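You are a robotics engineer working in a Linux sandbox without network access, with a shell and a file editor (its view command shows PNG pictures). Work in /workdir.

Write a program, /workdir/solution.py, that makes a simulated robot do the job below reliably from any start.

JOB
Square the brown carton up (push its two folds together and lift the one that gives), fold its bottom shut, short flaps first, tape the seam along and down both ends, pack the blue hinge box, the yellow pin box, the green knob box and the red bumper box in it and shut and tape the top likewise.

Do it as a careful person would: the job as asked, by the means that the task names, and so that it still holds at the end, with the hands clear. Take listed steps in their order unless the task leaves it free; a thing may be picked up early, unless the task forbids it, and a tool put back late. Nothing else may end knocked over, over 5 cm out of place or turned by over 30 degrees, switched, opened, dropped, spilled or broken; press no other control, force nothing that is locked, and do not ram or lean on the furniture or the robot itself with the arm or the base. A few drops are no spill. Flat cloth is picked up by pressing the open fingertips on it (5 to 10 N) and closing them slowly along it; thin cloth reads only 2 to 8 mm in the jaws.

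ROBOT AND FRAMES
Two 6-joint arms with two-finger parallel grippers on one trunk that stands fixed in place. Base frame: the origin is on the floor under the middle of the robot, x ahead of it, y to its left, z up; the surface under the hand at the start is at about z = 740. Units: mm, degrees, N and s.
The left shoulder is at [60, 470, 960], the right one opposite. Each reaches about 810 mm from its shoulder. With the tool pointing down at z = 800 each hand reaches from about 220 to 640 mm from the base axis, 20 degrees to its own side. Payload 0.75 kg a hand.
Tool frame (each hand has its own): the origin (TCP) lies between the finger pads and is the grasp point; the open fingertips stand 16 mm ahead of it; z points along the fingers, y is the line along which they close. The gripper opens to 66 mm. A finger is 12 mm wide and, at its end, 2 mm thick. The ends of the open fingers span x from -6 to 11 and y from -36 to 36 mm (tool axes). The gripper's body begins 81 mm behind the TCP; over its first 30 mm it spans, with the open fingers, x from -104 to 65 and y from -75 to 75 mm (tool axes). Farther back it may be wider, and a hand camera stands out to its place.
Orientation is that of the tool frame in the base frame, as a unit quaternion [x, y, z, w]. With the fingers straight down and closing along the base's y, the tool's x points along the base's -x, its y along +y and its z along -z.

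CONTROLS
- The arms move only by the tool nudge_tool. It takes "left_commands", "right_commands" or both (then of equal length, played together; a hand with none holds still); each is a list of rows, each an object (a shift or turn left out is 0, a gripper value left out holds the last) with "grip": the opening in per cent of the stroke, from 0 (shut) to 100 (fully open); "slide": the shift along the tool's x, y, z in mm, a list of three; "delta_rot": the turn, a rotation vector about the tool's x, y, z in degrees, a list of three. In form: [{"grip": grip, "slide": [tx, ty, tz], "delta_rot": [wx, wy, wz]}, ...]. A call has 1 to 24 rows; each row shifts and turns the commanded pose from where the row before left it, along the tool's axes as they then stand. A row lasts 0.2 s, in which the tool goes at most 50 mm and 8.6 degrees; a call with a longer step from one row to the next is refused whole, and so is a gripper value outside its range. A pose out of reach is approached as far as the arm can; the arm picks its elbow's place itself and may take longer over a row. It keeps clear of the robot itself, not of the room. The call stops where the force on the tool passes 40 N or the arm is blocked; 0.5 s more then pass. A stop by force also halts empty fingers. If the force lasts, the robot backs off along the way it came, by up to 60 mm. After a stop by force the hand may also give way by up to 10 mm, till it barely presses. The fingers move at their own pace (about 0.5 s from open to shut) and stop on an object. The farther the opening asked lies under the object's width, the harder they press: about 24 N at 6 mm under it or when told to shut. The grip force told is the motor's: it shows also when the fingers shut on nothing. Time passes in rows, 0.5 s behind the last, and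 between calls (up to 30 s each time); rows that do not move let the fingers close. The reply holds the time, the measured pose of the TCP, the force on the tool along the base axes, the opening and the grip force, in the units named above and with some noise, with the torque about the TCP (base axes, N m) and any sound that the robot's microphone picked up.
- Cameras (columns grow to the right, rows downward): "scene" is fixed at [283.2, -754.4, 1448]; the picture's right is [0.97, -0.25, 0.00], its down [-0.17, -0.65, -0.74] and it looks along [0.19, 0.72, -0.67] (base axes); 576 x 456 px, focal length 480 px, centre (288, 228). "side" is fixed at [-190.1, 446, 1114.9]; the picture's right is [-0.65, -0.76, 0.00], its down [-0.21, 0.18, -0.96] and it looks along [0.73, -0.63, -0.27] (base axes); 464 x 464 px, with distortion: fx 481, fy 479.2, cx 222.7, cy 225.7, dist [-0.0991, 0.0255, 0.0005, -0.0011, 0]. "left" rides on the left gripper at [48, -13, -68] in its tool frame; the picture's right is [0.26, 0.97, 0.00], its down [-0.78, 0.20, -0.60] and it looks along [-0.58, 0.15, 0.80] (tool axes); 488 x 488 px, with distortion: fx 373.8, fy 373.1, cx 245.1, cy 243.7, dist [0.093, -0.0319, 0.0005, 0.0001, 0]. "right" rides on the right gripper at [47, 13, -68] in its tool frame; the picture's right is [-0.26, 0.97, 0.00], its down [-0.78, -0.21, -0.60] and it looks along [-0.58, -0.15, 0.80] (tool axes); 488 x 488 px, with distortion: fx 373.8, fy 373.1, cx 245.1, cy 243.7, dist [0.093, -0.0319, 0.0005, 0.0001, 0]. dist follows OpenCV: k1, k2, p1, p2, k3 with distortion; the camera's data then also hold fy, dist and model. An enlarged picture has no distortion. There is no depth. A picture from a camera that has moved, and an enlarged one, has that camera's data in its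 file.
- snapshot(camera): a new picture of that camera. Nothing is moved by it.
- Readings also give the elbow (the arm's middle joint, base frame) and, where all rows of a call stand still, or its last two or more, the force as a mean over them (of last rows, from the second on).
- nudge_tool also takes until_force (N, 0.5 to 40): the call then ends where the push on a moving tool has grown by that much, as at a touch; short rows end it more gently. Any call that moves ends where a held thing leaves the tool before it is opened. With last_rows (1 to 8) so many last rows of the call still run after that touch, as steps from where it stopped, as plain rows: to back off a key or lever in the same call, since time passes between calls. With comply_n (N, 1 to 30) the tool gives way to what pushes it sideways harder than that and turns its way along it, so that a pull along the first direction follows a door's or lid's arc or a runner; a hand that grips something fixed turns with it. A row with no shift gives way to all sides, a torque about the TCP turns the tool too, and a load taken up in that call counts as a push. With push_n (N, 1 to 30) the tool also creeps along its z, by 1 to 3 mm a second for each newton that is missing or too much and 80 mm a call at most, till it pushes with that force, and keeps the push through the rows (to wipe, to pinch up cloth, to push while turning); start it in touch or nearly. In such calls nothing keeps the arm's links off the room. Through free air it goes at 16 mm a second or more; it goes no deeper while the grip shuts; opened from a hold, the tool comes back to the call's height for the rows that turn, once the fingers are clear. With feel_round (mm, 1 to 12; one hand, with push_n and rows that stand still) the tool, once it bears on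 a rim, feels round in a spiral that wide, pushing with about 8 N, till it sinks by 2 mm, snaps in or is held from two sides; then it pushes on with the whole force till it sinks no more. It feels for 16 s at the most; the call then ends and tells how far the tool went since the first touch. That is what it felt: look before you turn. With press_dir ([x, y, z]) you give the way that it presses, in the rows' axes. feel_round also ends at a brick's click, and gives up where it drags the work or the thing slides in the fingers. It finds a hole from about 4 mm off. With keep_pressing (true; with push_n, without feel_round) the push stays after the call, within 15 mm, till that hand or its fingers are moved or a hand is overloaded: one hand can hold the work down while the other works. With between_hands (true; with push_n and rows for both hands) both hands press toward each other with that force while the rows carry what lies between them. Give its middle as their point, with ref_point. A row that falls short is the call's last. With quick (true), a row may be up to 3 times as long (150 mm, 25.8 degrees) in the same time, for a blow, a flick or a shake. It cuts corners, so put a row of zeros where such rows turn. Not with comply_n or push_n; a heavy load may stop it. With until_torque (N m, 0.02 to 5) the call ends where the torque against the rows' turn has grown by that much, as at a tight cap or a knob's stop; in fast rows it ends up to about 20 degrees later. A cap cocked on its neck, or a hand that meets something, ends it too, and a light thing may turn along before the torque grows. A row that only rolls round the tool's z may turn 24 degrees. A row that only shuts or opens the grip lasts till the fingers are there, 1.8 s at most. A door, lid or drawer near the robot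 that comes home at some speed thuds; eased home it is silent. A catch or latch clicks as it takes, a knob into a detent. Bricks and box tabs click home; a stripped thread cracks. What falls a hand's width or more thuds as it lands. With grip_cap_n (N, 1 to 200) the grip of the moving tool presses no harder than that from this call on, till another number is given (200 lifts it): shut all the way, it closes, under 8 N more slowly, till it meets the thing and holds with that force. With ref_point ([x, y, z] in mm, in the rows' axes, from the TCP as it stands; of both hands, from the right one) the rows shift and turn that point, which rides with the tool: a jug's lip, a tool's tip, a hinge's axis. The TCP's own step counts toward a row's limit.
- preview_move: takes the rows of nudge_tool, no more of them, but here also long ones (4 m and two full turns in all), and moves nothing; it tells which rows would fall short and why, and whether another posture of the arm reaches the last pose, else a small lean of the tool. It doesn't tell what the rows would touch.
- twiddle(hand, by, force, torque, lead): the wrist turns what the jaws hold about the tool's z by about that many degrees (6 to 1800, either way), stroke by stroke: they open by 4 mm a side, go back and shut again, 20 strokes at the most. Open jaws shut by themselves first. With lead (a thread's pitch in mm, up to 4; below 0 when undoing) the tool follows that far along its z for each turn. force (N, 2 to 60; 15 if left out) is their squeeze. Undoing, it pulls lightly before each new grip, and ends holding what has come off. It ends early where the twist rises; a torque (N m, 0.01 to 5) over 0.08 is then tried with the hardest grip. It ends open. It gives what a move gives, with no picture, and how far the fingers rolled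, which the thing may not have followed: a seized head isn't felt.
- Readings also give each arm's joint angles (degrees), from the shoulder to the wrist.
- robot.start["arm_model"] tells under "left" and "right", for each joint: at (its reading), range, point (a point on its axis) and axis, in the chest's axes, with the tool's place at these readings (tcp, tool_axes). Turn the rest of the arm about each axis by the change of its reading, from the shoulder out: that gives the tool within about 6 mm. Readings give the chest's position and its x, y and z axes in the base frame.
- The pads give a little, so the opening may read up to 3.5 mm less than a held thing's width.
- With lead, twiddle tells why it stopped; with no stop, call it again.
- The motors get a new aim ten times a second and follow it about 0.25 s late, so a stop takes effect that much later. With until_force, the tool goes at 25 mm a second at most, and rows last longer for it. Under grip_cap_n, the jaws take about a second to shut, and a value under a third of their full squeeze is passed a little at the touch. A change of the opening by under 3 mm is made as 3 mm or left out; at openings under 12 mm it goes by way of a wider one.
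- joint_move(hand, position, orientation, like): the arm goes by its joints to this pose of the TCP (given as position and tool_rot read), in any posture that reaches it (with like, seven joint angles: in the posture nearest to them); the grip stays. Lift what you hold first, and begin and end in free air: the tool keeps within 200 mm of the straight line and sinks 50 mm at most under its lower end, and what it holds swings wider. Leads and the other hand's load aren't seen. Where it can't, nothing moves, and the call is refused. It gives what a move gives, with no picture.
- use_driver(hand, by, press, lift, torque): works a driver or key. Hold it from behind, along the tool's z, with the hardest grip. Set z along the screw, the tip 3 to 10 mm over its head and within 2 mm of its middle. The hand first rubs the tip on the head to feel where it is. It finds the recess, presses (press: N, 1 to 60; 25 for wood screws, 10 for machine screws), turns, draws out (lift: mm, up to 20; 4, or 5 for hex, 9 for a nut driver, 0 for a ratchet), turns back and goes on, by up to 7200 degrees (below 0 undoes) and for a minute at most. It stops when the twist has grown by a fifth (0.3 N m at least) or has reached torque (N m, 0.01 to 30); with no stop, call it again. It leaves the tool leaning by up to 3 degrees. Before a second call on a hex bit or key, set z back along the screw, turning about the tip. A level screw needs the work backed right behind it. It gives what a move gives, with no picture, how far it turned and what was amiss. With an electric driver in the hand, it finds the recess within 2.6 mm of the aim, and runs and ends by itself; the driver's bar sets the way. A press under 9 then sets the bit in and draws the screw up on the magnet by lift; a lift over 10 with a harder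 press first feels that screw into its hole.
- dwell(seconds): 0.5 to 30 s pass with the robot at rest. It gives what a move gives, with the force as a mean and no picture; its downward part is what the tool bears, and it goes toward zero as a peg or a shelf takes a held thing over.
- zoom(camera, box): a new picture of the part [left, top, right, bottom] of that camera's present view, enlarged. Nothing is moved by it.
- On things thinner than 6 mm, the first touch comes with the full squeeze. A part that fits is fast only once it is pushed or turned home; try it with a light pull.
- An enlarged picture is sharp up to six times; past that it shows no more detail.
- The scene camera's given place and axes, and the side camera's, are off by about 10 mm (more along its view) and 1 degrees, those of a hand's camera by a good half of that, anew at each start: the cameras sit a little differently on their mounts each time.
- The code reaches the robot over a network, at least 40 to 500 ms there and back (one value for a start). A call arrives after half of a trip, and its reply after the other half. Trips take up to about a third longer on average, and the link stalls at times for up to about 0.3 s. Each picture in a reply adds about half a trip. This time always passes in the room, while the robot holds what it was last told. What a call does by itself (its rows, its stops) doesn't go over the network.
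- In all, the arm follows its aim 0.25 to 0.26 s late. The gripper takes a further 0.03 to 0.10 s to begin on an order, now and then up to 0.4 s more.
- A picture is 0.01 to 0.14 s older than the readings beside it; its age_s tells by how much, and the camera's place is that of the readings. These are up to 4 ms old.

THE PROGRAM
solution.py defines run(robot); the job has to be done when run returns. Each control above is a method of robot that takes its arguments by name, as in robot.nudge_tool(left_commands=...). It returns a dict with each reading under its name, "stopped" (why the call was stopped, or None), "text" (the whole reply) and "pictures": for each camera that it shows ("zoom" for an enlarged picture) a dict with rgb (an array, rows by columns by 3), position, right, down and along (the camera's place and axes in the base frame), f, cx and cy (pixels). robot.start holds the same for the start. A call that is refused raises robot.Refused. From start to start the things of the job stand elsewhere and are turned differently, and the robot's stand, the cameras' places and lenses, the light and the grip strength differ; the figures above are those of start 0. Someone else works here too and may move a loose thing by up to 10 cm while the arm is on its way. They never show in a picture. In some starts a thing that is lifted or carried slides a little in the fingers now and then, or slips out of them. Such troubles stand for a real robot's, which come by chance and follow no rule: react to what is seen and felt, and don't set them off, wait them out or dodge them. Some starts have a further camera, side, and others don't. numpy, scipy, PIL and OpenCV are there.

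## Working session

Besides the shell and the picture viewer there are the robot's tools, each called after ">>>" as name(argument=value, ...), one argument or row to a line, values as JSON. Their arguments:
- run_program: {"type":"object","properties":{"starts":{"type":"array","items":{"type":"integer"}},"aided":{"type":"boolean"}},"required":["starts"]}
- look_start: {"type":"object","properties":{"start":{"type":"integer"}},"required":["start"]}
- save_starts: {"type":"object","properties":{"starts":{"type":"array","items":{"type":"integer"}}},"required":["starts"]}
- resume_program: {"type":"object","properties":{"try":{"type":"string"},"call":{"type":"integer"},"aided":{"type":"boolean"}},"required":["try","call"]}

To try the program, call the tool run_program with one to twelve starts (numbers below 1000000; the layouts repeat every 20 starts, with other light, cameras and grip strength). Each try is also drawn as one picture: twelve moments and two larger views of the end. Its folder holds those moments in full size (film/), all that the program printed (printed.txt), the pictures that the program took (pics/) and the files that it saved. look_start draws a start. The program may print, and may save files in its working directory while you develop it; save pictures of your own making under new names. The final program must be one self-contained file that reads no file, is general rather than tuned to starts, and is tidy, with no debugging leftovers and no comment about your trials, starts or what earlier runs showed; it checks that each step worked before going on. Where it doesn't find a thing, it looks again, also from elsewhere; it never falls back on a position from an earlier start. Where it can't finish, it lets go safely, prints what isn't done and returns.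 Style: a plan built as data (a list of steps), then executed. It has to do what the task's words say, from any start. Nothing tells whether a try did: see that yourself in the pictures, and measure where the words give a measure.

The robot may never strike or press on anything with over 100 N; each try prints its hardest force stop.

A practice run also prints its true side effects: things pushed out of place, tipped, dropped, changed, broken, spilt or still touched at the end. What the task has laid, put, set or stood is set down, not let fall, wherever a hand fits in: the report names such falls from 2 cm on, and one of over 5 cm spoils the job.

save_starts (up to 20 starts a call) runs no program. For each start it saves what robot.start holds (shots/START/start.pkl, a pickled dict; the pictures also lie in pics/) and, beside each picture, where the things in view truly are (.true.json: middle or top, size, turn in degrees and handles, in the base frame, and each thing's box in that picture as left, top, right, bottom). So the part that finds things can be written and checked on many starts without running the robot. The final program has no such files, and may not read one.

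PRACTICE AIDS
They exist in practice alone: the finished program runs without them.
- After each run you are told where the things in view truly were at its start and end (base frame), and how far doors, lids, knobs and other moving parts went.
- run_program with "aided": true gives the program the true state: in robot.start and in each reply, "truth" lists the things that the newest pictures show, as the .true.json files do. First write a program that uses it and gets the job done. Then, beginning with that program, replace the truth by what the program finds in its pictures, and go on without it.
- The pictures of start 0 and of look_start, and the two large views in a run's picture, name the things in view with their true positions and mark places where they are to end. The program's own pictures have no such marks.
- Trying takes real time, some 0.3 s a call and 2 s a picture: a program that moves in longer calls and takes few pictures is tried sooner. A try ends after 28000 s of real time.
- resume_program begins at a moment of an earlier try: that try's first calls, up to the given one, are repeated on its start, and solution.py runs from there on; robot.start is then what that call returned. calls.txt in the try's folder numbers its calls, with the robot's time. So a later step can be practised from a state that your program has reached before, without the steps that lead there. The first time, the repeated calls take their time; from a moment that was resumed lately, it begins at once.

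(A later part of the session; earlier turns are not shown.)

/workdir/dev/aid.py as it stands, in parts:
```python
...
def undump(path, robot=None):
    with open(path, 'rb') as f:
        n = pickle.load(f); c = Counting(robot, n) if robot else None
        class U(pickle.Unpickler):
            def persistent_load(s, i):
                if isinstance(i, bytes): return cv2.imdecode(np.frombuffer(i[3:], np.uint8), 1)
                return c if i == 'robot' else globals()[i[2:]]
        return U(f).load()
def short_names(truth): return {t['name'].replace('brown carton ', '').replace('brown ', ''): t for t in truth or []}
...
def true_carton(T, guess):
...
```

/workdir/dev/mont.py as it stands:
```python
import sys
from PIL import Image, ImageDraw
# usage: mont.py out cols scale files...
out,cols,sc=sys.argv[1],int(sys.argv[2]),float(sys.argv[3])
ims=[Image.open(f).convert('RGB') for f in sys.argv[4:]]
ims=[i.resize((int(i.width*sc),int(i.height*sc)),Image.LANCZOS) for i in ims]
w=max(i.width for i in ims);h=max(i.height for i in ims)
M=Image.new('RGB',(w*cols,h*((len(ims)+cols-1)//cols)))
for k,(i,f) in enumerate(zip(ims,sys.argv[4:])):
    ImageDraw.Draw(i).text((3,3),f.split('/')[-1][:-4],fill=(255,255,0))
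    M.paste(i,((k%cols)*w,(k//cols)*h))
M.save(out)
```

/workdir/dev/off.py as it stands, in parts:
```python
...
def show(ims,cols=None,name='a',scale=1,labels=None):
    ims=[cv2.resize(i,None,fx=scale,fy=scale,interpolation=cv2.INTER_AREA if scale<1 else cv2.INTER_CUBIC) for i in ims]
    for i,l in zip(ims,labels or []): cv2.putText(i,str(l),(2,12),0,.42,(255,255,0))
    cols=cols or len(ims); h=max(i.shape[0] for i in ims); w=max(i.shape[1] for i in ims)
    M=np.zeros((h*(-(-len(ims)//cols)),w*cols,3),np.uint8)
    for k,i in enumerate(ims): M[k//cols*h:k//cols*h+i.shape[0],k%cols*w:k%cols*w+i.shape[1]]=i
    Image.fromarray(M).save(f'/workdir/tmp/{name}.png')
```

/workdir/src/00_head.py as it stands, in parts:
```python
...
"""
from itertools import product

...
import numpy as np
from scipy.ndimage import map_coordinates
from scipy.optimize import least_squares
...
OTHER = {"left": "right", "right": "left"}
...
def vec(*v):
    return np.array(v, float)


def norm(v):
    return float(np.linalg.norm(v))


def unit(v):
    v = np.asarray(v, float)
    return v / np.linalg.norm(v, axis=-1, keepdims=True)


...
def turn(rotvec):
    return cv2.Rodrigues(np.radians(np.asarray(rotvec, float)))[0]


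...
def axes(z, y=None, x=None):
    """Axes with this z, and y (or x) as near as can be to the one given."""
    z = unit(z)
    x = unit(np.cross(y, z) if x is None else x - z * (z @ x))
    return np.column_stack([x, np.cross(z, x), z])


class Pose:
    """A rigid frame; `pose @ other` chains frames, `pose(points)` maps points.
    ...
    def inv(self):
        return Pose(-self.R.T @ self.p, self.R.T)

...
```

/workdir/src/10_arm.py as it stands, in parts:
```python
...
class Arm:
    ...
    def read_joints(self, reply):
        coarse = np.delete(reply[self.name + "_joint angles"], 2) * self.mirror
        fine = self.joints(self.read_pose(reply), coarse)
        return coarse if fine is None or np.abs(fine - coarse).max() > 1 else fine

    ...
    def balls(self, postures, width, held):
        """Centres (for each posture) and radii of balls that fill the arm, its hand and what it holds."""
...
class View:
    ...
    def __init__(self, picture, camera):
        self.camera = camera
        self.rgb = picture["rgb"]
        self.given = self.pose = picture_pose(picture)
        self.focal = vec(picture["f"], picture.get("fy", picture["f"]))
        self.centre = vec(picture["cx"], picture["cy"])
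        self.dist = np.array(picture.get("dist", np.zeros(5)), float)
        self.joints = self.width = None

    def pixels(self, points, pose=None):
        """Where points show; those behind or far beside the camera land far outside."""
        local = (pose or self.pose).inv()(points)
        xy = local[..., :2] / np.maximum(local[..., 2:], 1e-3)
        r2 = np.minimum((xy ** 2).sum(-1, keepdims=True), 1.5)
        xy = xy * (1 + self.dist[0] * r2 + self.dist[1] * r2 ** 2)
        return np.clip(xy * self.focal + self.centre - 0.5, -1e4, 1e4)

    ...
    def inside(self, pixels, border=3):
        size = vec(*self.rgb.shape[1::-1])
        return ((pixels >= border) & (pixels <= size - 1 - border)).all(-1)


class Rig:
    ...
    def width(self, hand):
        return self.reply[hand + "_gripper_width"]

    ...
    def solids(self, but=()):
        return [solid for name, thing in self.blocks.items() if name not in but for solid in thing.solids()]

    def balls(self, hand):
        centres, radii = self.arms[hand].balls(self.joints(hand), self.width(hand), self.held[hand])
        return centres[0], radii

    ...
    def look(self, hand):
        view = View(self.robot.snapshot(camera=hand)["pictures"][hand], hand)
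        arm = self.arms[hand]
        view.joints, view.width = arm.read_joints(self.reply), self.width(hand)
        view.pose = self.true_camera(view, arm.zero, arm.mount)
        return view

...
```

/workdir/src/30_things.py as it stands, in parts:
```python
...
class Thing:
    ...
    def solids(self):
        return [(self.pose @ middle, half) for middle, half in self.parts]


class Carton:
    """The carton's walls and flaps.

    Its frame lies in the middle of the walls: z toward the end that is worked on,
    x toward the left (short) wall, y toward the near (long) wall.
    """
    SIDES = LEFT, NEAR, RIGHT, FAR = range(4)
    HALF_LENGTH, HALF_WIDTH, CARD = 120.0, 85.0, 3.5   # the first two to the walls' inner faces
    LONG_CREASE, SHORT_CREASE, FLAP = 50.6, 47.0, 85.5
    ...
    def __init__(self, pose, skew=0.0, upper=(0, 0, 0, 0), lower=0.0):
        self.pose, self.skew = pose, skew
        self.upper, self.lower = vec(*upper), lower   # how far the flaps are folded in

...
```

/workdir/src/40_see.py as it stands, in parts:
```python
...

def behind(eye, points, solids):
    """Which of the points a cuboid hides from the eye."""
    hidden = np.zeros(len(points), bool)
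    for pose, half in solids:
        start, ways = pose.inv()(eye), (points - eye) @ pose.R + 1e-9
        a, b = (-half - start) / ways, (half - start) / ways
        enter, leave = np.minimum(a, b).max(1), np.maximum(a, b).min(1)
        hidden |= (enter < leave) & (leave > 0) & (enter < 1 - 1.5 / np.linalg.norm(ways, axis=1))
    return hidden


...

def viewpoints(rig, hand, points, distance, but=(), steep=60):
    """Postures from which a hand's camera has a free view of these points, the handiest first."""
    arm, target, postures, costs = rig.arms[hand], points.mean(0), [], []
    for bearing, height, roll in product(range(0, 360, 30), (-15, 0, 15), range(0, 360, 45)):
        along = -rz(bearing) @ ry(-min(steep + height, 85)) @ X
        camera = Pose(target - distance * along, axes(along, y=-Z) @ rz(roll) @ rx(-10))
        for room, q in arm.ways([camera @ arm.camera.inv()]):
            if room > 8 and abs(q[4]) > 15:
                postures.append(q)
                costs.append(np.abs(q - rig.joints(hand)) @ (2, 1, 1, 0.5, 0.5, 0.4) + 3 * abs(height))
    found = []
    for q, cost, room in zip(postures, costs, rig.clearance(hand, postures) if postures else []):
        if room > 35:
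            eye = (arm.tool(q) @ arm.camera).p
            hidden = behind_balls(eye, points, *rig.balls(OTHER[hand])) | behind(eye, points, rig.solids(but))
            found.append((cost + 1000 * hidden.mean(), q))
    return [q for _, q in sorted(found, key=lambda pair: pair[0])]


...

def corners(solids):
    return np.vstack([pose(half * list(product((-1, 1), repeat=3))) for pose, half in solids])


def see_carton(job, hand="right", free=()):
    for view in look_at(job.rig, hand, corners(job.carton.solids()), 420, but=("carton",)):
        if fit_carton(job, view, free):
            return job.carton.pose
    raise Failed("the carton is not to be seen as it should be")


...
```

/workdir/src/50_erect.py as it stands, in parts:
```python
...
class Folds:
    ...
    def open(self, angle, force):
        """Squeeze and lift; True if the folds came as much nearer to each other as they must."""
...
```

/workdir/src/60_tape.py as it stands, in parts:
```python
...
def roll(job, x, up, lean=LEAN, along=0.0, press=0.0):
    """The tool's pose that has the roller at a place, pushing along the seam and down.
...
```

View /workdir/tmp/m.png

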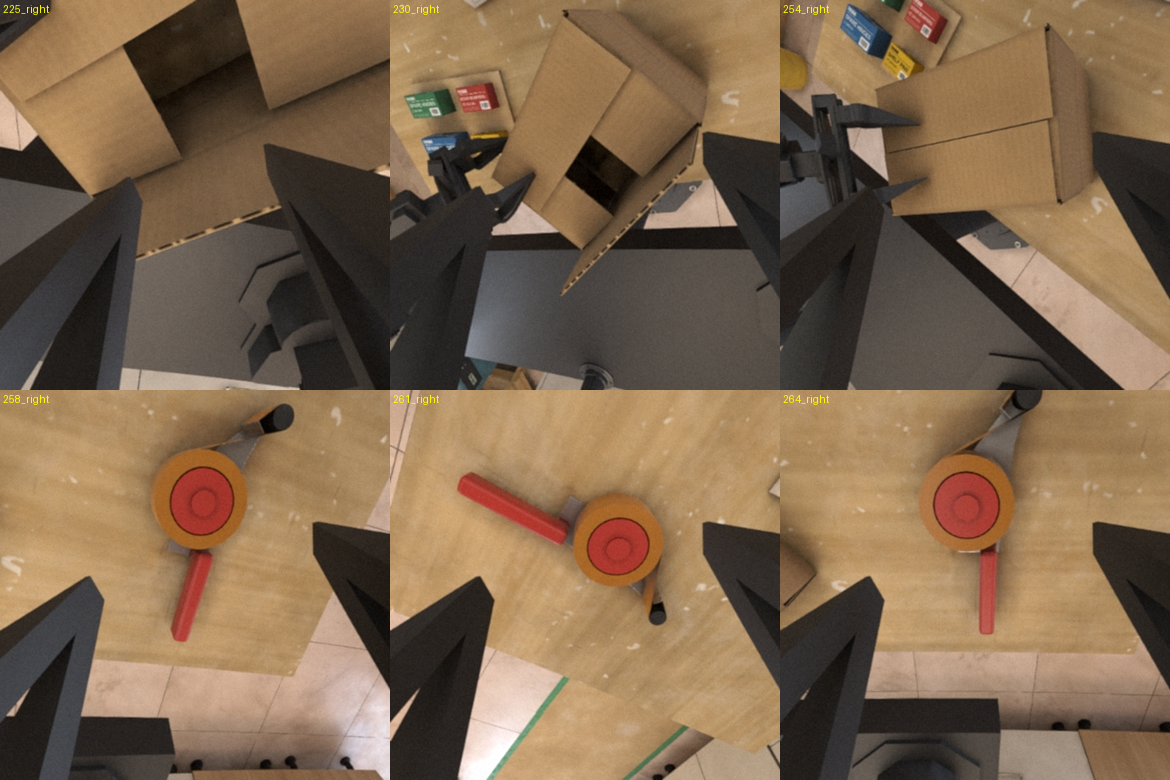

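View /workdir/runs/078_start5/film.png

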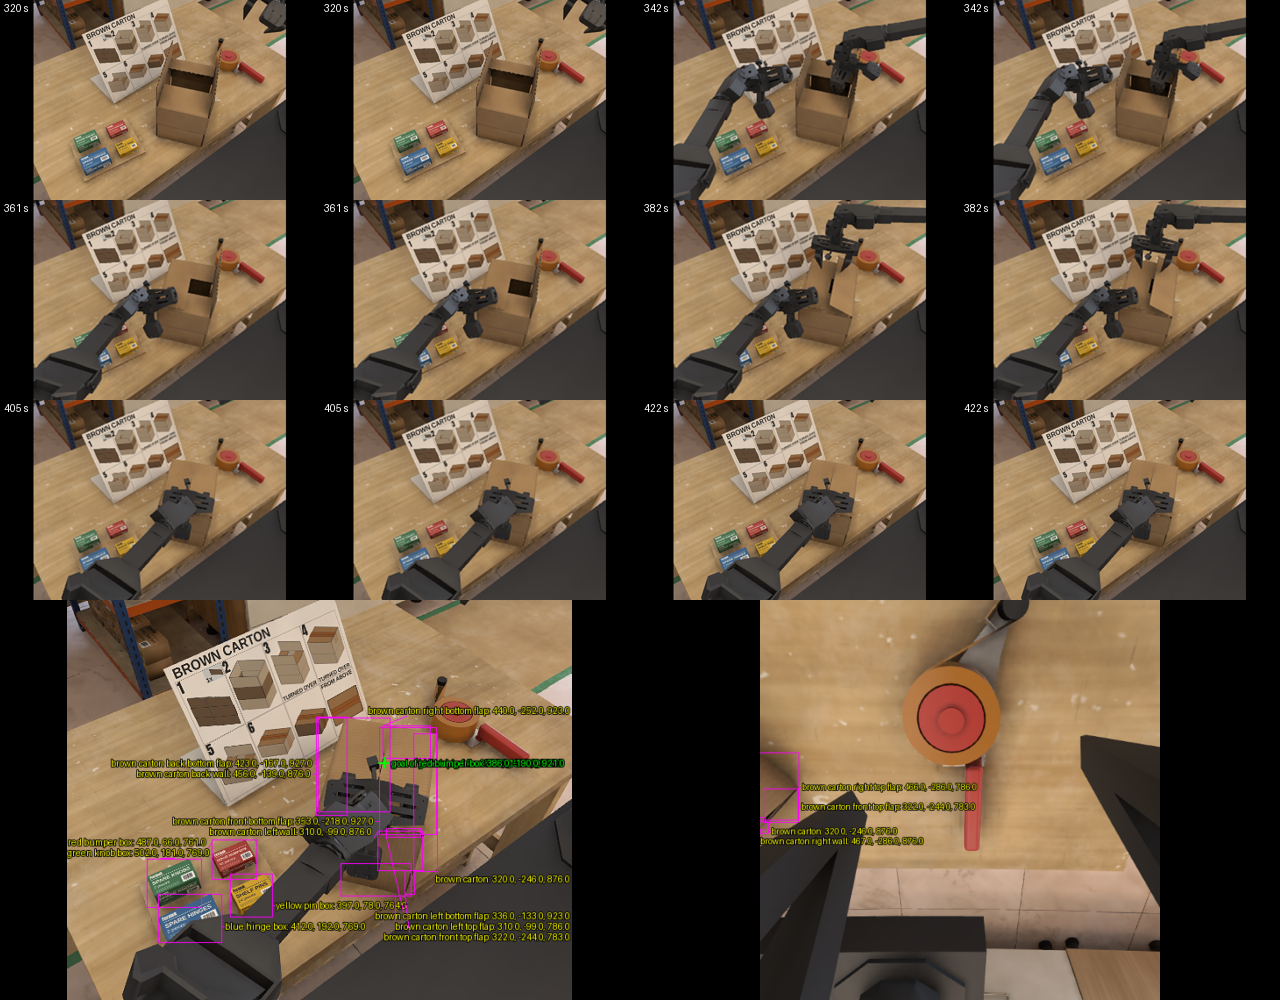

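```bash
cd /workdir
cat > tmp/a.py <<'EOF'
exec(open('/workdir/dev/off.py').read())
import json
for f in sorted(glob.glob('runs/078_start5/see_*gun.pk'))[:1]:
    r=undump(f); print([t['name'] for t in r['truth']])
for n in range(20):
    T={t['name']:t for f in glob.glob(f'/workdir/shots/{n}/pics/*.true.json') for t in json.load(open(f))['things']}
    print(n,len(T),[(k,T[k]['centre'],T[k].get('yaw')) for k in T if 'gun' in k or 'leaf' in k])
EOF
python3 tmp/a.py; ls runs/07[3-8]*/*.pk | wc -l; ls runs/07[3-8]*/*.pk | tr '\n' ' '
```

```text
['brown carton', 'blue hinge box', 'brown carton inside', 'yellow pin box', 'green knob box', 'red bumper box', 'brown carton left bottom flap', 'brown carton front bottom flap', 'brown carton back bottom flap', 'brown carton left wall', 'brown carton back wall', 'brown carton right bottom flap', 'brown carton left top flap', 'brown carton front top flap', 'brown carton right wall', 'brown carton back top flap']
0 16 []
1 16 []
2 16 [('carton leaflet', [763.0, -198.0, 873.0], -99.0)]
3 16 []
4 16 []
5 16 []
6 15 []
7 16 []
8 16 []
9 16 []
10 16 []
11 15 []
12 16 []
13 16 []
14 16 []
15 16 []
16 16 []
17 16 []
18 16 []
19 16 []
28
runs/073_start5/see_046_carton.pk runs/073_start5/see_054_carton.pk runs/073_start5/see_062_carton.pk runs/073_start5/see_070_carton.pk runs/073_start5/see_078_carton.pk runs/073_start5/survey.pk runs/074_start5/see_046_carton.pk runs/074_start5/see_054_carton.pk runs/074_start5/see_062_carton.pk runs/074_start5/see_071_carton.pk runs/074_start5/see_079_carton.pk runs/074_start5/see_088_carton.pk runs/074_start5/see_112_carton.pk runs/075_start5/see_092_carton.pk runs/075_start5/see_114_carton.pk runs/075_start5/see_133_carton.pk runs/075_start5/see_147_carton.pk runs/075_start5/see_160_carton.pk runs/075_start5/see_201_carton.pk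 runs/077_start5/see_187_noter.pk runs/077_start5/see_193_carton.pk runs/077_start5/see_212_carton.pk runs/078_start5/see_184_noter.pk runs/078_start5/see_188_carton.pk runs/078_start5/see_210_carton.pk runs/078_start5/see_214_gun.pk runs/078_start5/see_217_gun.pk runs/078_start5/see_220_gun.pk 
```

```bash
cd /workdir; cat > dev/pv.py <<'EOF'
exec(open('/workdir/dev/off.py').read())
def draw_solids(v,solids,im=None,col=(0,255,0),s=2,hide=None):
    im=cv2.resize(v.rgb,None,fx=s,fy=s,interpolation=cv2.INTER_CUBIC) if im is None else im
    P=[]
    for pose,half in solids:
        for ax in range(3):
            for a,b in product((-1,1),repeat=2):
                e=np.roll([0,a,b],ax)*half; d=np.eye(3)[ax]*half[ax]
                P.append(pose(np.linspace(e-d,e+d,2+int(half[ax]/2.5))))
    P=np.vstack(P); P=P[~behind(v.pose.p,P,solids if hide is None else hide)]
    for u in (v.pixels(P)+.5)*s-.5:
        if 0<=u[0]<im.shape[1]-1 and 0<=u[1]<im.shape[0]-1: im[int(round(u[1])),int(round(u[0]))]=col
    return im
EOF
cat > tmp/a.py <<'EOF'
exec(open('/workdir/dev/pv.py').read())
ims=[]
for f in ['074_start5/see_046','075_start5/see_114','075_start5/see_133','075_start5/see_147']:
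    r=undump(f'runs/{f}_carton.pk'); c=true_carton(short_names(r['truth']),r['job'].carton); print(c.pose.p,c.skew,c.upper)
    ims.append(draw_solids(r['view'],c.solids())[:760,100:900])
show(ims,2)
EOF
python3 tmp/a.py
```

```text
[ 405.8 -260.4  747. ] 88.0 [ 0.  0. -0.  0.]
[ 379.  -259.7  828.5] 3.0999999999999943 [ 0.3  0.8 -0.1  0.5]
[ 388.  -167.   876.3] 0.5 [ 0.3  0.9 -0.1  0.4]
[ 387.  -164.8  876.3] 0.7000000000000028 [72.8  0.8 72.5  0.4]
```

View /workdir/tmp/a.png

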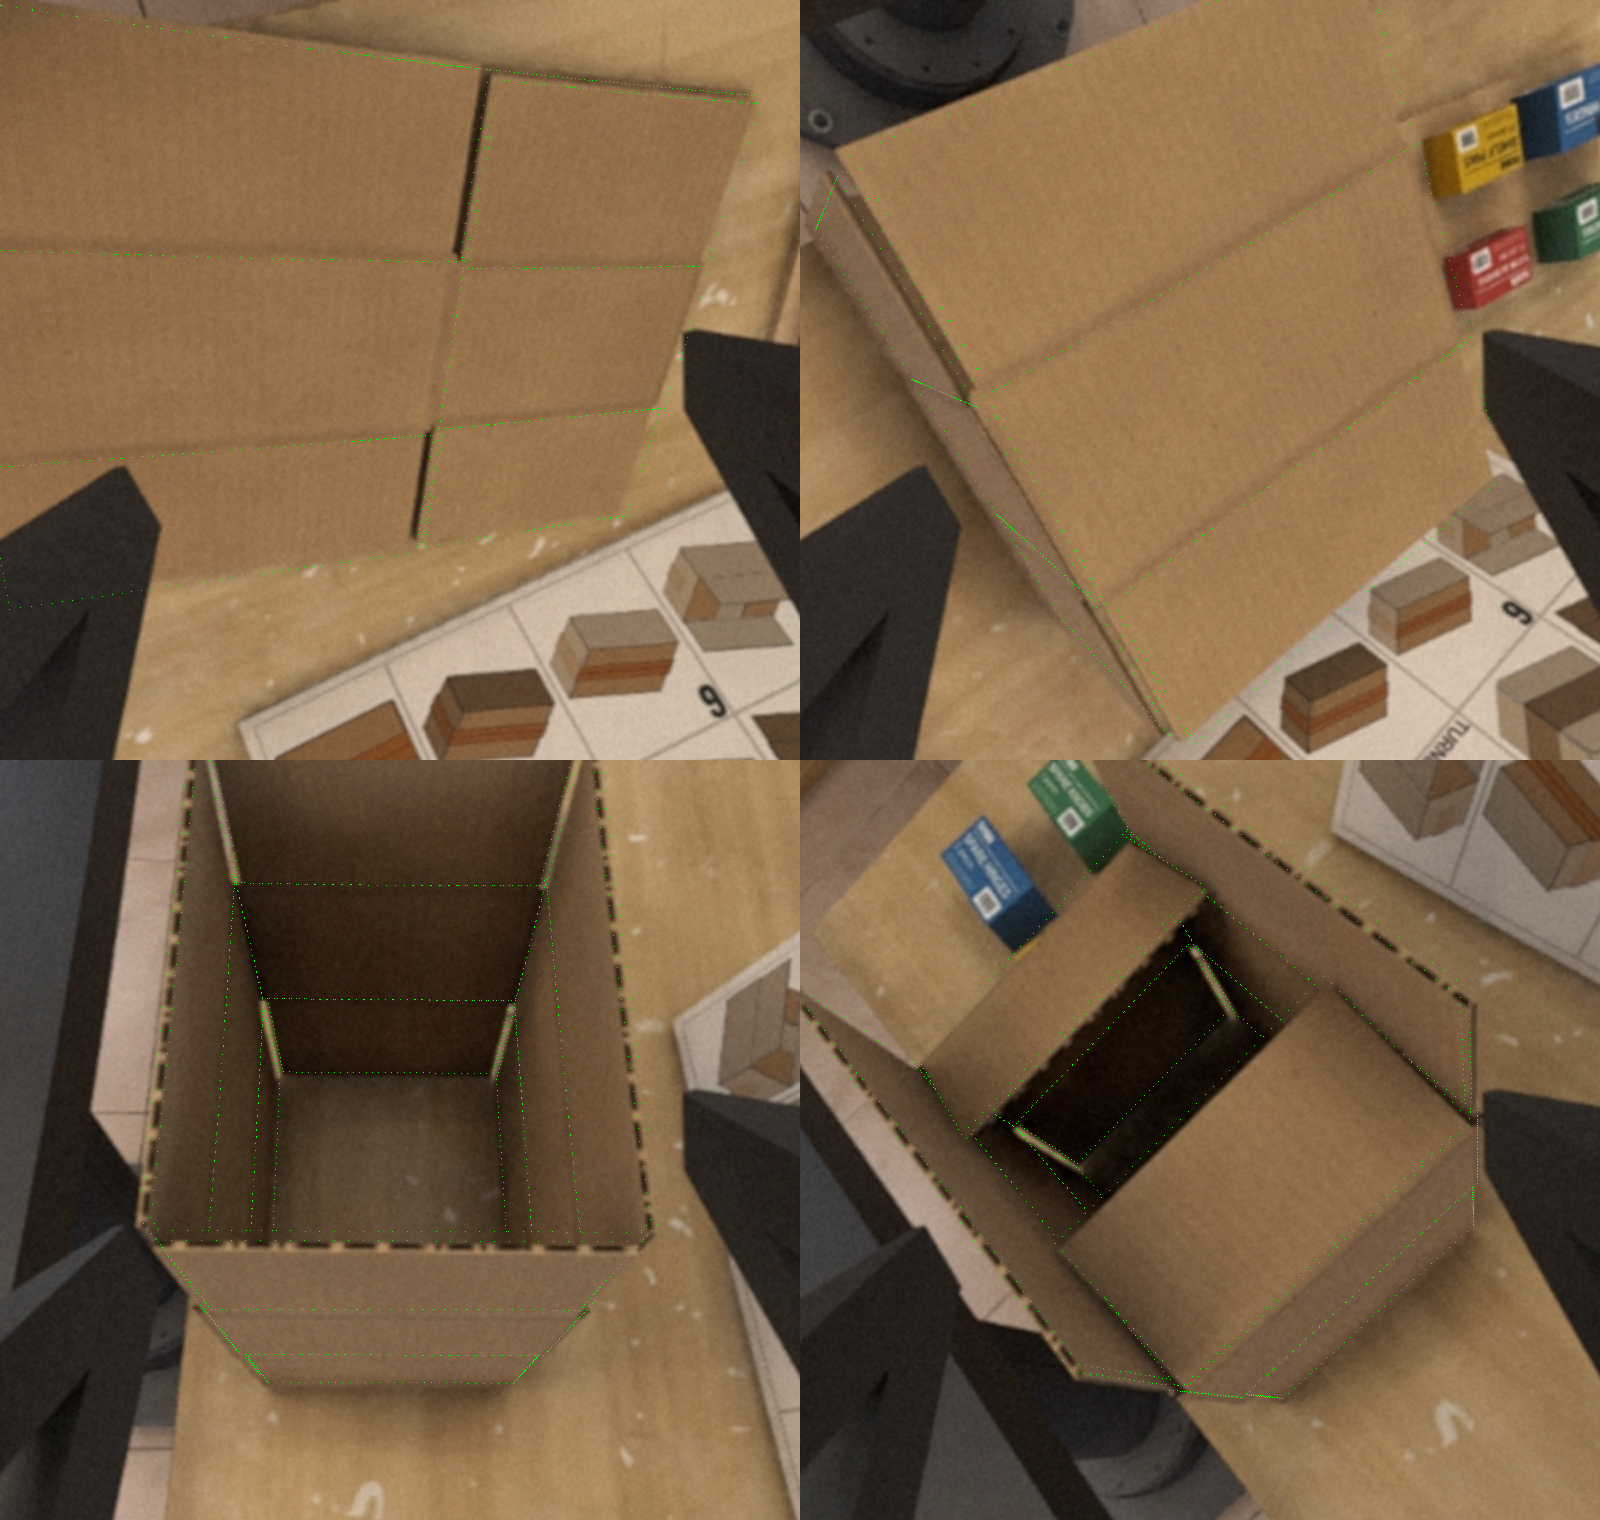

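```bash
cd /workdir; python3 dev/mont.py tmp/m.png 5 0.55 $(for i in $(seq 0 19); do ls shots/$i/pics/*scene.png; done)
```

```text
(no output)
```

View /workdir/tmp/m.png

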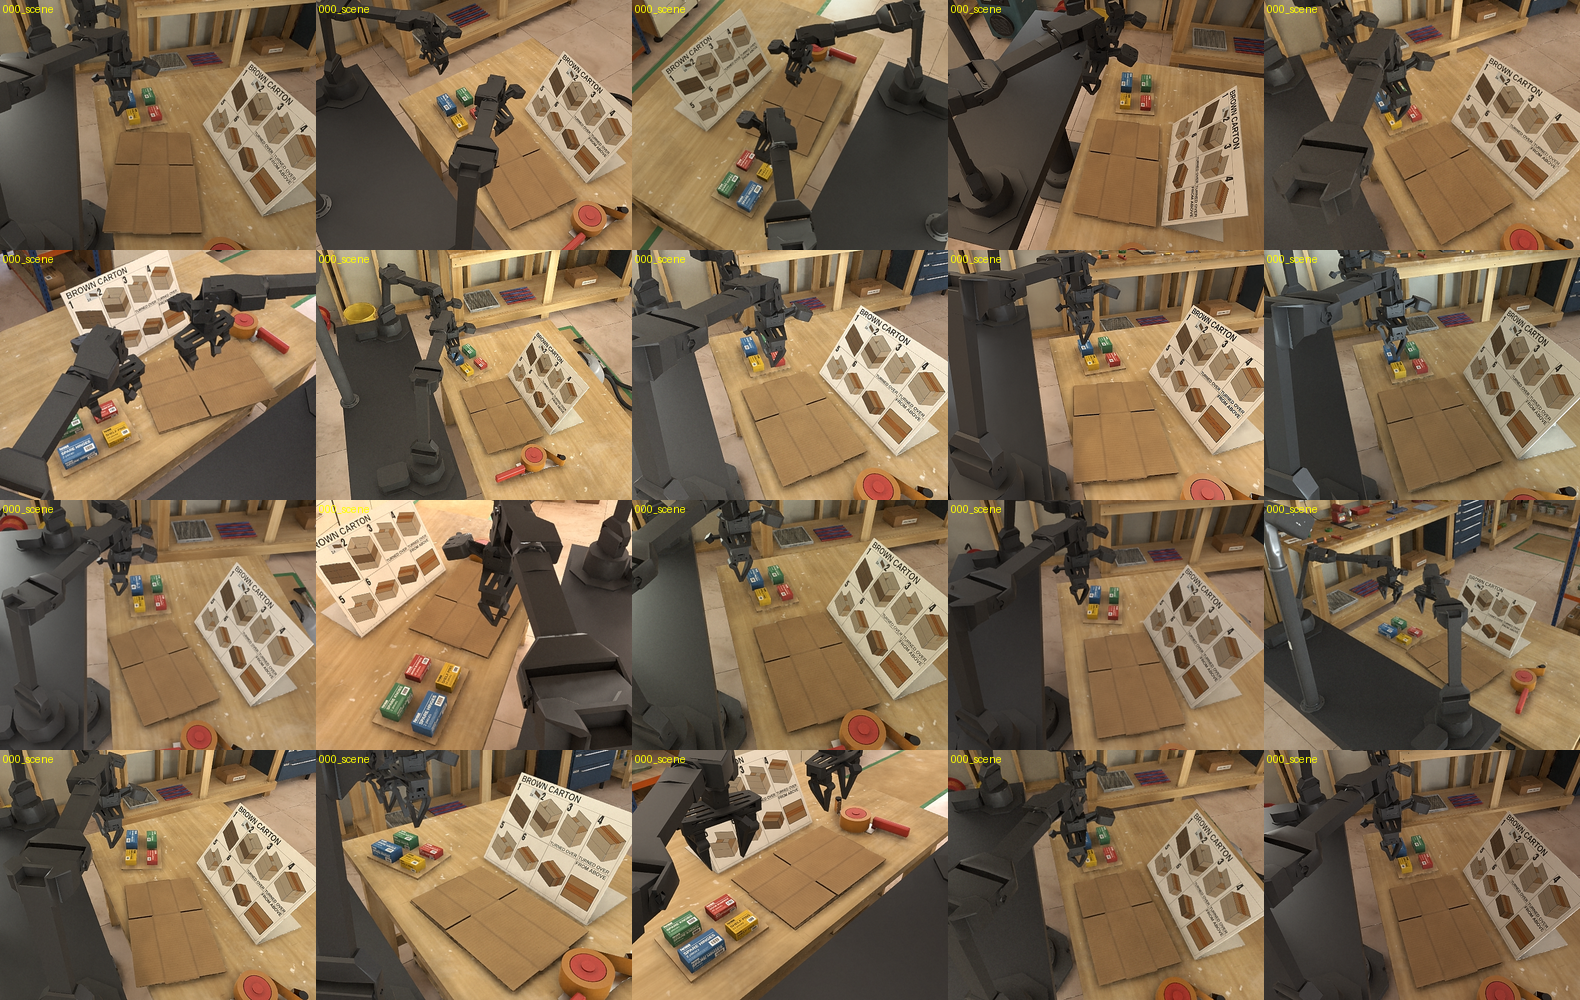

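```bash
cd /workdir; cat > src/35_fit.py <<'EOF'


# ---------------------------------------------------------------- fitting shapes to pictures

CORNERS = np.array(list(product((-1, 1), repeat=3)))
EDGES = [(i, j) for j in range(8) for i in range(j) if np.abs(CORNERS[i] - CORNERS[j]).sum() == 2]


def corners(solids):
    return np.vstack([pose(half * CORNERS) for pose, half in solids])


def edges(solids):
    return corners(solids).reshape(-1, 8, 3)[:, EDGES].reshape(-1, 2, 3)


def behind(eye, points, solids):
    """Which of the points a cuboid hides from the eye."""
    hidden = np.zeros(len(points), bool)
    for pose, half in solids:
        start, ways = pose.inv()(eye), (points - eye) @ pose.R + 1e-9
        a, b = (-half - start) / ways, (half - start) / ways
        enter, leave = np.minimum(a, b).max(1), np.maximum(a, b).min(1)
        hidden |= (enter < leave) & (leave > 0) & (enter < 1 - 1.5 / np.linalg.norm(ways, axis=1))
    return hidden


def behind_balls(eye, points, centres, radii):
    ways, length = unit(points - eye), np.linalg.norm(points - eye, axis=1, keepdims=True)
    along = np.clip(ways @ (centres - eye).T, 0, length)
    return (np.linalg.norm(eye + along[..., None] * ways[:, None] - centres, axis=-1) < radii).any(1)


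def strength(step):
    """From 0 to 1, how plainly a step of the three colour channels shows an edge."""
    size = np.linalg.norm(step, axis=-1)
    return size / (size + 0.07)


class Picture:
    """A view made ready for fitting things to it."""

    def __init__(self, view):
        self.view, self.eye = view, view.pose.p
        red, green, blue = cv2.split(np.log(cv2.GaussianBlur(view.rgb.astype(np.float32), (0, 0), 0.8) + 14))
        self.colours = np.dstack([(red + green + blue) / 3, 2 * (red - green), green - blue])

    def shows(self, points, solids=()):
        view = self.view
        return view.inside(view.pixels(points)) & ~behind(self.eye, points, solids) & ~behind_balls(self.eye, points, *view.robot)

    def pieces(self, thing, length):
        """The thing's visible lines, cut into pieces: the number of each one's line, and shares along it."""
        lines = thing.lines()
        counts = np.clip(np.round(np.linalg.norm(np.diff(self.view.pixels(lines), axis=1), axis=-1)[:, 0] / length + 0.2), 0, 20)
        line = np.repeat(np.arange(len(lines)), counts.astype(int))
        first = np.arange(len(line)) - np.searchsorted(line, line)
        shares = (first[:, None] + np.linspace(0.06, 0.94, 8)) / counts[line, None]
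        shown = self.shows(on_lines(lines[line], shares[:, [0, 3, 7]]).reshape(-1, 3), thing.body()).reshape(-1, 3).all(1)
        return line[shown], shares[shown]

    def profiles(self, pixels, normals, offsets):
        """How plainly an edge runs along each piece, at these offsets to its side."""
        spots = (pixels[:, None] + offsets[:, None, None] * normals[:, None, None]).astype(np.float32)
        sides = [cv2.remap(self.colours, (spots + s * normals[:, None, None].astype(np.float32)).reshape(len(spots), -1, 2),
                           None, cv2.INTER_LINEAR, borderMode=cv2.BORDER_REPLICATE) for s in (1, -1)]
        return strength((sides[0] - sides[1]).reshape(*spots.shape[:3], 3).mean(2))

    def fit(self, shape, spread, reaches=(24, 12, 6, 3)):
        """The state of `shape(state)` whose lines lie best on the picture's edges, and how well they do."""
        state, random = np.zeros(len(spread)), np.random.default_rng(0)
        for reach in reaches:
            thing = shape(state)
            line, shares = self.pieces(thing, 26)
            if len(line) < 6:
                return state, 0.0
            pixels = self.view.pixels(on_lines(thing.lines()[line], shares))
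            normals = unit(pixels[:, -1] - pixels[:, 0])[:, ::-1] * (1, -1)
            slopes = np.array([((self.view.pixels(on_lines(shape(state + 0.02 * step).lines()[line], shares))
                                 - pixels).mean(1) * normals).sum(1) / 0.02 for step in np.diag(spread)])
            offsets = np.arange(-reach - 8, reach + 8.1, 0.5)
            raw = self.profiles(pixels, normals, offsets)
            gain = gaussian_filter1d(raw, reach / 4, axis=1) - gaussian_filter1d(raw, 12 + reach, axis=1)
            gain[:, np.abs(offsets) > reach] = 0
            mean = np.zeros(len(spread))
            cover = np.linalg.inv(np.eye(len(spread)) + slopes @ slopes.T / len(line) / (reach / 2) ** 2 * len(spread))
            for _ in range(9):
                tries = random.multivariate_normal(mean, cover, 900)
                at = np.clip(np.round(2 * (tries @ slopes - offsets[0])), 0, len(offsets) - 1).astype(int)
                scores = gain[np.arange(len(line)), at].sum(1) - 0.12 * ((tries + state / spread) ** 2).sum(1)
                best = tries[np.argsort(-scores)[:60]]
                mean, cover = best.mean(0), 0.2 * cover + np.cov(best.T)
            state = state + mean * spread
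        at = np.clip(np.round(2 * (mean @ slopes - offsets[0])), 0, len(offsets) - 1).astype(int)
        return state, gain[np.arange(len(line)), at].sum() / (len(line) + 10)


def on_lines(lines, shares):
    return lines[:, :1] + shares[..., None] * (lines[:, 1:] - lines[:, :1])
EOF
python3 - <<'EOF'
p='/workdir/src/40_see.py'; s=open(p).read()
a=s.index('def behind(eye'); b=s.index('def viewpoints'); s=s[:a]+s[b:]
a=s.index('def corners'); b=s.index('def see_carton'); s=s[:a]+s[b:]
open(p,'w').write(s)
p='/workdir/src/00_head.py'; s=open(p).read()
s=s.replace('import map_coordinates','import gaussian_filter1d, map_coordinates'); open(p,'w').write(s)
p='/workdir/src/30_things.py'; s=open(p).read()
s=s.replace('''        return [(self.pose @ middle, half) for middle, half in self.parts]
''','''        """The room that it takes."""
        return [(self.pose @ middle, half) for middle, half in self.parts]

    def body(self):
        """The cuboids that show in a picture."""
        return self.solids()

    def lines(self):
        return edges(self.body())

    def moved(self, six):
        """A copy, shifted and turned about its origin by so much along the base's axes."""
        thing = copy(self)
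        thing.pose = Pose(self.pose.p + six[:3], turn(six[3:6]) @ self.pose.R)
        return thing
''').replace('class Carton:','class Carton(Thing):').replace('''        self.pose, self.skew = pose, skew
''','''        super().__init__(pose)
        self.skew = skew
''')
open(p,'w').write(s)
p='/workdir/src/00_head.py'; s=open(p).read()
s=s.replace('from itertools','from copy import copy\nfrom itertools'); open(p,'w').write(s)
p='/workdir/src/10_arm.py'; s=open(p).read()
s=s.replace('''        self.joints = self.width = None
''','''        self.joints = None   # as read, of the camera's arm
        self.robot = None    # centres and radii of balls that fill what shows of the robot
''').replace('''        view.joints, view.width = arm.read_joints(self.reply), self.width(hand)
''','''        view.joints = arm.read_joints(self.reply)
        view.robot = [np.concatenate([own[:8], other]) for own, other in zip(self.balls(hand), self.balls(OTHER[hand]))]
''')
open(p,'w').write(s)
EOF
grep -n "\.width\b" src/*.py | grep -v "rig.width\|self.width(" 
cat >> dev/pv.py <<'EOF'
def load(f):
    r=undump(f); v=r['view']; rig=r['job'].rig; h=v.camera
    if getattr(v,'robot',None) is None: v.robot=[np.concatenate([o[:8],t]) for o,t in zip(rig.balls(h),rig.balls(OTHER[h]))]
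    return r,v,r['job'],short_names(r['truth'])
def draw(v,thing,im=None,col=(0,255,0),s=2):
    im=cv2.resize(v.rgb,None,fx=s,fy=s,interpolation=cv2.INTER_CUBIC) if im is None else im
    line,sh=Picture(v).pieces(thing,26)
    for u in ((v.pixels(on_lines(thing.lines()[line],sh))+.5)*s-.5).reshape(-1,2):
        if 0<=u[0]<im.shape[1]-1 and 0<=u[1]<im.shape[0]-1: im[int(round(u[1])),int(round(u[0]))]=col
    return im
EOF
cat > tmp/a.py <<'EOF'
exec(open('/workdir/dev/pv.py').read())
rng=np.random.default_rng(1)
for f in sorted(glob.glob('runs/07[458]*/see_*carton.pk')):
    r,v,job,T=load(f); c=true_carton(T,job.carton); P=Picture(v)
    def shape(s):
        k=c0.moved(s); k.skew=c0.skew+s[6]; k.upper=c0.upper+s[7:]; return k
    out=[]
    for e in (np.zeros(6),vec(8,-8,0,0,0,3)):
        c0=c.moved(e); t=time.time()
        s,q=P.fit(shape,vec(12,12,3,.4,.4,4,2,3,3,3,3)); s[:6]+=e; out.append(f'{s} {q:.3f}')
    print(f[5:8],f[-13:-10],f'k{c.skew:.0f}',*out,f'{time.time()-t:.1f}s',sep=' ')
EOF
python3 tmp/a.py | sed 's/  */ /g'
```

```text
074 046 k88 [-4.2 -6.2 2.7 -0. 0.4 -0.2 -0.9 -0.2 -0.2 0.2 -0.3] 0.187 [-4.2 -6.1 2.5 0. 0.4 -0.2 -1. -0.3 -0.4 0.1 -0.3] 0.188 0.1s
074 054 k88 [-1. -4.2 0.6 -0.4 0.2 -0.6 -0.3 0.2 -1.9 0.5 0.8] 0.187 [-1.2 -8.6 2.5 -0.1 0.3 -0.3 -0.1 -0.5 0. 0.1 -2.6] 0.169 0.1s
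074 062 k88 [-1.7 -1.6 2.6 0.6 0.2 -0.2 0.4 -0.2 1.2 0.1 0.8] 0.169 [-1.6 -1.6 2.8 0.6 0.2 -0.2 0.5 0.2 0.8 0.2 0.9] 0.169 0.1s
074 071 k88 [-3.6 -4.8 1.7 -0.1 1. -0.2 -0.5 0. -4.6 0.4 1.1] 0.213 [-3.6 -4.7 1.6 -0.1 0.9 -0.2 -0.4 0.2 -4.7 -0.1 1.2] 0.212 0.1s
074 079 k88 [-1.6 -0.9 2.2 0.7 -0. -0.1 -0.2 -0.2 0.5 -0.1 0.8] 0.165 [-1.7 -0.7 2.4 0.6 0. -0.2 -0.2 -0. 0.6 0.4 0.4] 0.165 0.1s
074 088 k88 [-4. -2.3 -3.6 -0.4 -0.5 -0.7 1.1 -1.5 -0.3 0.1 0.2] 0.200 [-3.9 -2.4 -3.7 -0.4 -0.6 -0.7 1.1 -2. -0.2 -0. -0.1] 0.200 0.1s
074 112 k88 [-2.4 -3.9 1. -0.3 0.5 -0.4 -0.4 1.7 0.6 0.5 0.2] 0.211 [-2.4 -8.4 3. -0.1 0.4 -0.3 0.1 -0.5 0.2 0.1 -3.1] 0.193 0.1s
075 092 k88 [-3.8 -2.5 -3.4 -0.3 -0.6 -0.6 1.4 -2.7 -1.4 0. -3.6] 0.208 [-3.7 -2.5 -3.4 -0.3 -0.7 -0.6 1.4 -2.8 -1.3 0.2 -3.8] 0.209 0.1s
075 114 k3 [-3.6 -3.4 -2.9 0.1 -0.3 -0.3 -0.2 0.8 0.3 0.1 2.1] 0.184 [-3.5 -3.5 -2.9 0.1 -0.3 -0.3 -0.1 0.6 0.1 0.2 2. ] 0.183 0.1s
075 133 k0 [-2. -2.6 0.7 0.1 0.2 -0.4 0.1 -1. -0.1 -1.9 -0. ] 0.182 [-2. -2.4 0.6 0.1 0.2 -0.4 0.1 -1. -0.1 -2. -0. ] 0.182 0.1s
075 147 k1 [-1.1 -3.4 -0.5 0.1 0.2 -0.2 -0.2 1.2 0.5 1.1 0.3] 0.207 [-1.1 -3.5 -0.5 0.1 0.2 -0.2 -0.1 1.2 0.5 0.8 0.2] 0.206 0.1s
075 160 k2 [-0.2 -3.2 0.1 -0.1 0.5 -0.3 -0.1 1.9 -0.9 -0.3 0.8] 0.232 [-0.2 -3.2 0. -0.1 0.5 -0.3 -0.1 1.8 -0.9 -0.4 0.8] 0.233 0.1s
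075 201 k2 [-1.7 -3. -1.8 0.1 0.1 -0.2 -0.2 1.1 -0.2 -2.9 -0.6] 0.216 [-1.7 -3. -1.8 0.1 0.1 -0.2 -0.2 1.1 -0.3 -2.8 -0.5] 0.216 0.1s
078 188 k2 [-1.7 -4.3 -0.6 -0.1 0.1 -0.2 0.7 2.5 -0.1 1.5 -2.3] 0.218 [-1.7 -3.9 -1. -0.1 0.2 -0.2 0.5 2.5 -0.4 1.2 -1.2] 0.215 0.1s
078 210 k2 [-1.7 -3.4 -1. 0.2 0.4 -0.1 0.2 -2.6 1.8 0.5 -1.3] 0.214 [-1.7 -3.5 -0.8 0.1 0.4 -0. 0.3 -4.8 2. 0.3 -1.3] 0.217 0.1s
```

```bash
cd /workdir; cat > tmp/a.py <<'EOF'
exec(open('/workdir/dev/pv.py').read())
r,v,job,T=load('runs/075_start5/see_133_carton.pk'); c=true_carton(T,job.carton)
for k,t in T.items():
    if 'box' in k: continue
    print(k,{a:(c.pose.inv()(b).round(1).tolist() if a in('centre','pivot') else b) for a,b in t.items() if a in('centre','pivot','size')})
ims=[]
for f in ['074_start5/see_088','074_start5/see_062','075_start5/see_133','078_start5/see_210']:
    r,v,job,T=load(f'runs/{f}_carton.pk'); c0=true_carton(T,job.carton); P=Picture(v)
    def shape(s):
        k=c0.moved(s); k.skew=c0.skew+s[6]; k.upper=c0.upper+s[7:]; return k
    s,q=P.fit(shape,vec(12,12,3,.4,.4,4,.2,.3,.3,.3,.3)); print(s,q)
    ims.append(draw(v,shape(s))[:800,:976])
show(ims,2)
EOF
python3 tmp/a.py | sed 's/  */ /g'
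```

```text
carton {'centre': [0.8, 87.0, -0.3], 'size': [240.0, 101.0, 4.0]}
inside {'size': [228.0, 158.0]}
right bottom flap {'centre': [-122.1, 0.0, 89.6], 'pivot': [-122.0, 0.0, 46.6]}
front bottom flap {'centre': [0.6, 86.0, 93.7], 'pivot': [0.7, 87.0, 50.7]}
back bottom flap {'centre': [-0.8, -87.0, 93.7], 'pivot': [-0.8, -87.0, 50.7]}
right wall {'centre': [-122.0, 0.0, -0.4], 'pivot': [-119.3, 85.0, -0.4]}
back wall {'centre': [-0.7, -87.0, -0.3], 'pivot': [-120.7, -85.0, -0.4]}
left bottom flap {'centre': [121.9, -0.0, 89.9], 'pivot': [122.0, -0.0, 46.9]}
right top flap {'centre': [-121.9, 0.0, -89.4], 'pivot': [-121.9, 0.0, -46.4]}
left wall {'centre': [122.0, -0.0, -0.1], 'pivot': [119.3, -85.0, -0.1]}
front top flap {'centre': [0.9, 87.0, -93.3], 'pivot': [0.8, 87.0, -50.3]}
back top flap {'centre': [-0.6, -87.0, -93.3], 'pivot': [-0.6, -87.0, -50.3]}
[-3.3 -4.9 1.4 -0.2 0.8 -0.2 -0. 0. 0. -0. -0. ] 0.19886436
[-1.6 -1.4 2.1 0.6 0.2 -0.2 0. 0. -0. 0. 0. ] 0.16724725
[-2.1 -2.4 0.6 0.2 0.2 -0.4 -0.1 -0. -0. -0.1 -0.1] 0.17895468
[-1.7 -3.3 -1. 0.2 0.3 -0.1 0.1 0. 0.1 0. -0. ] 0.2314024
```

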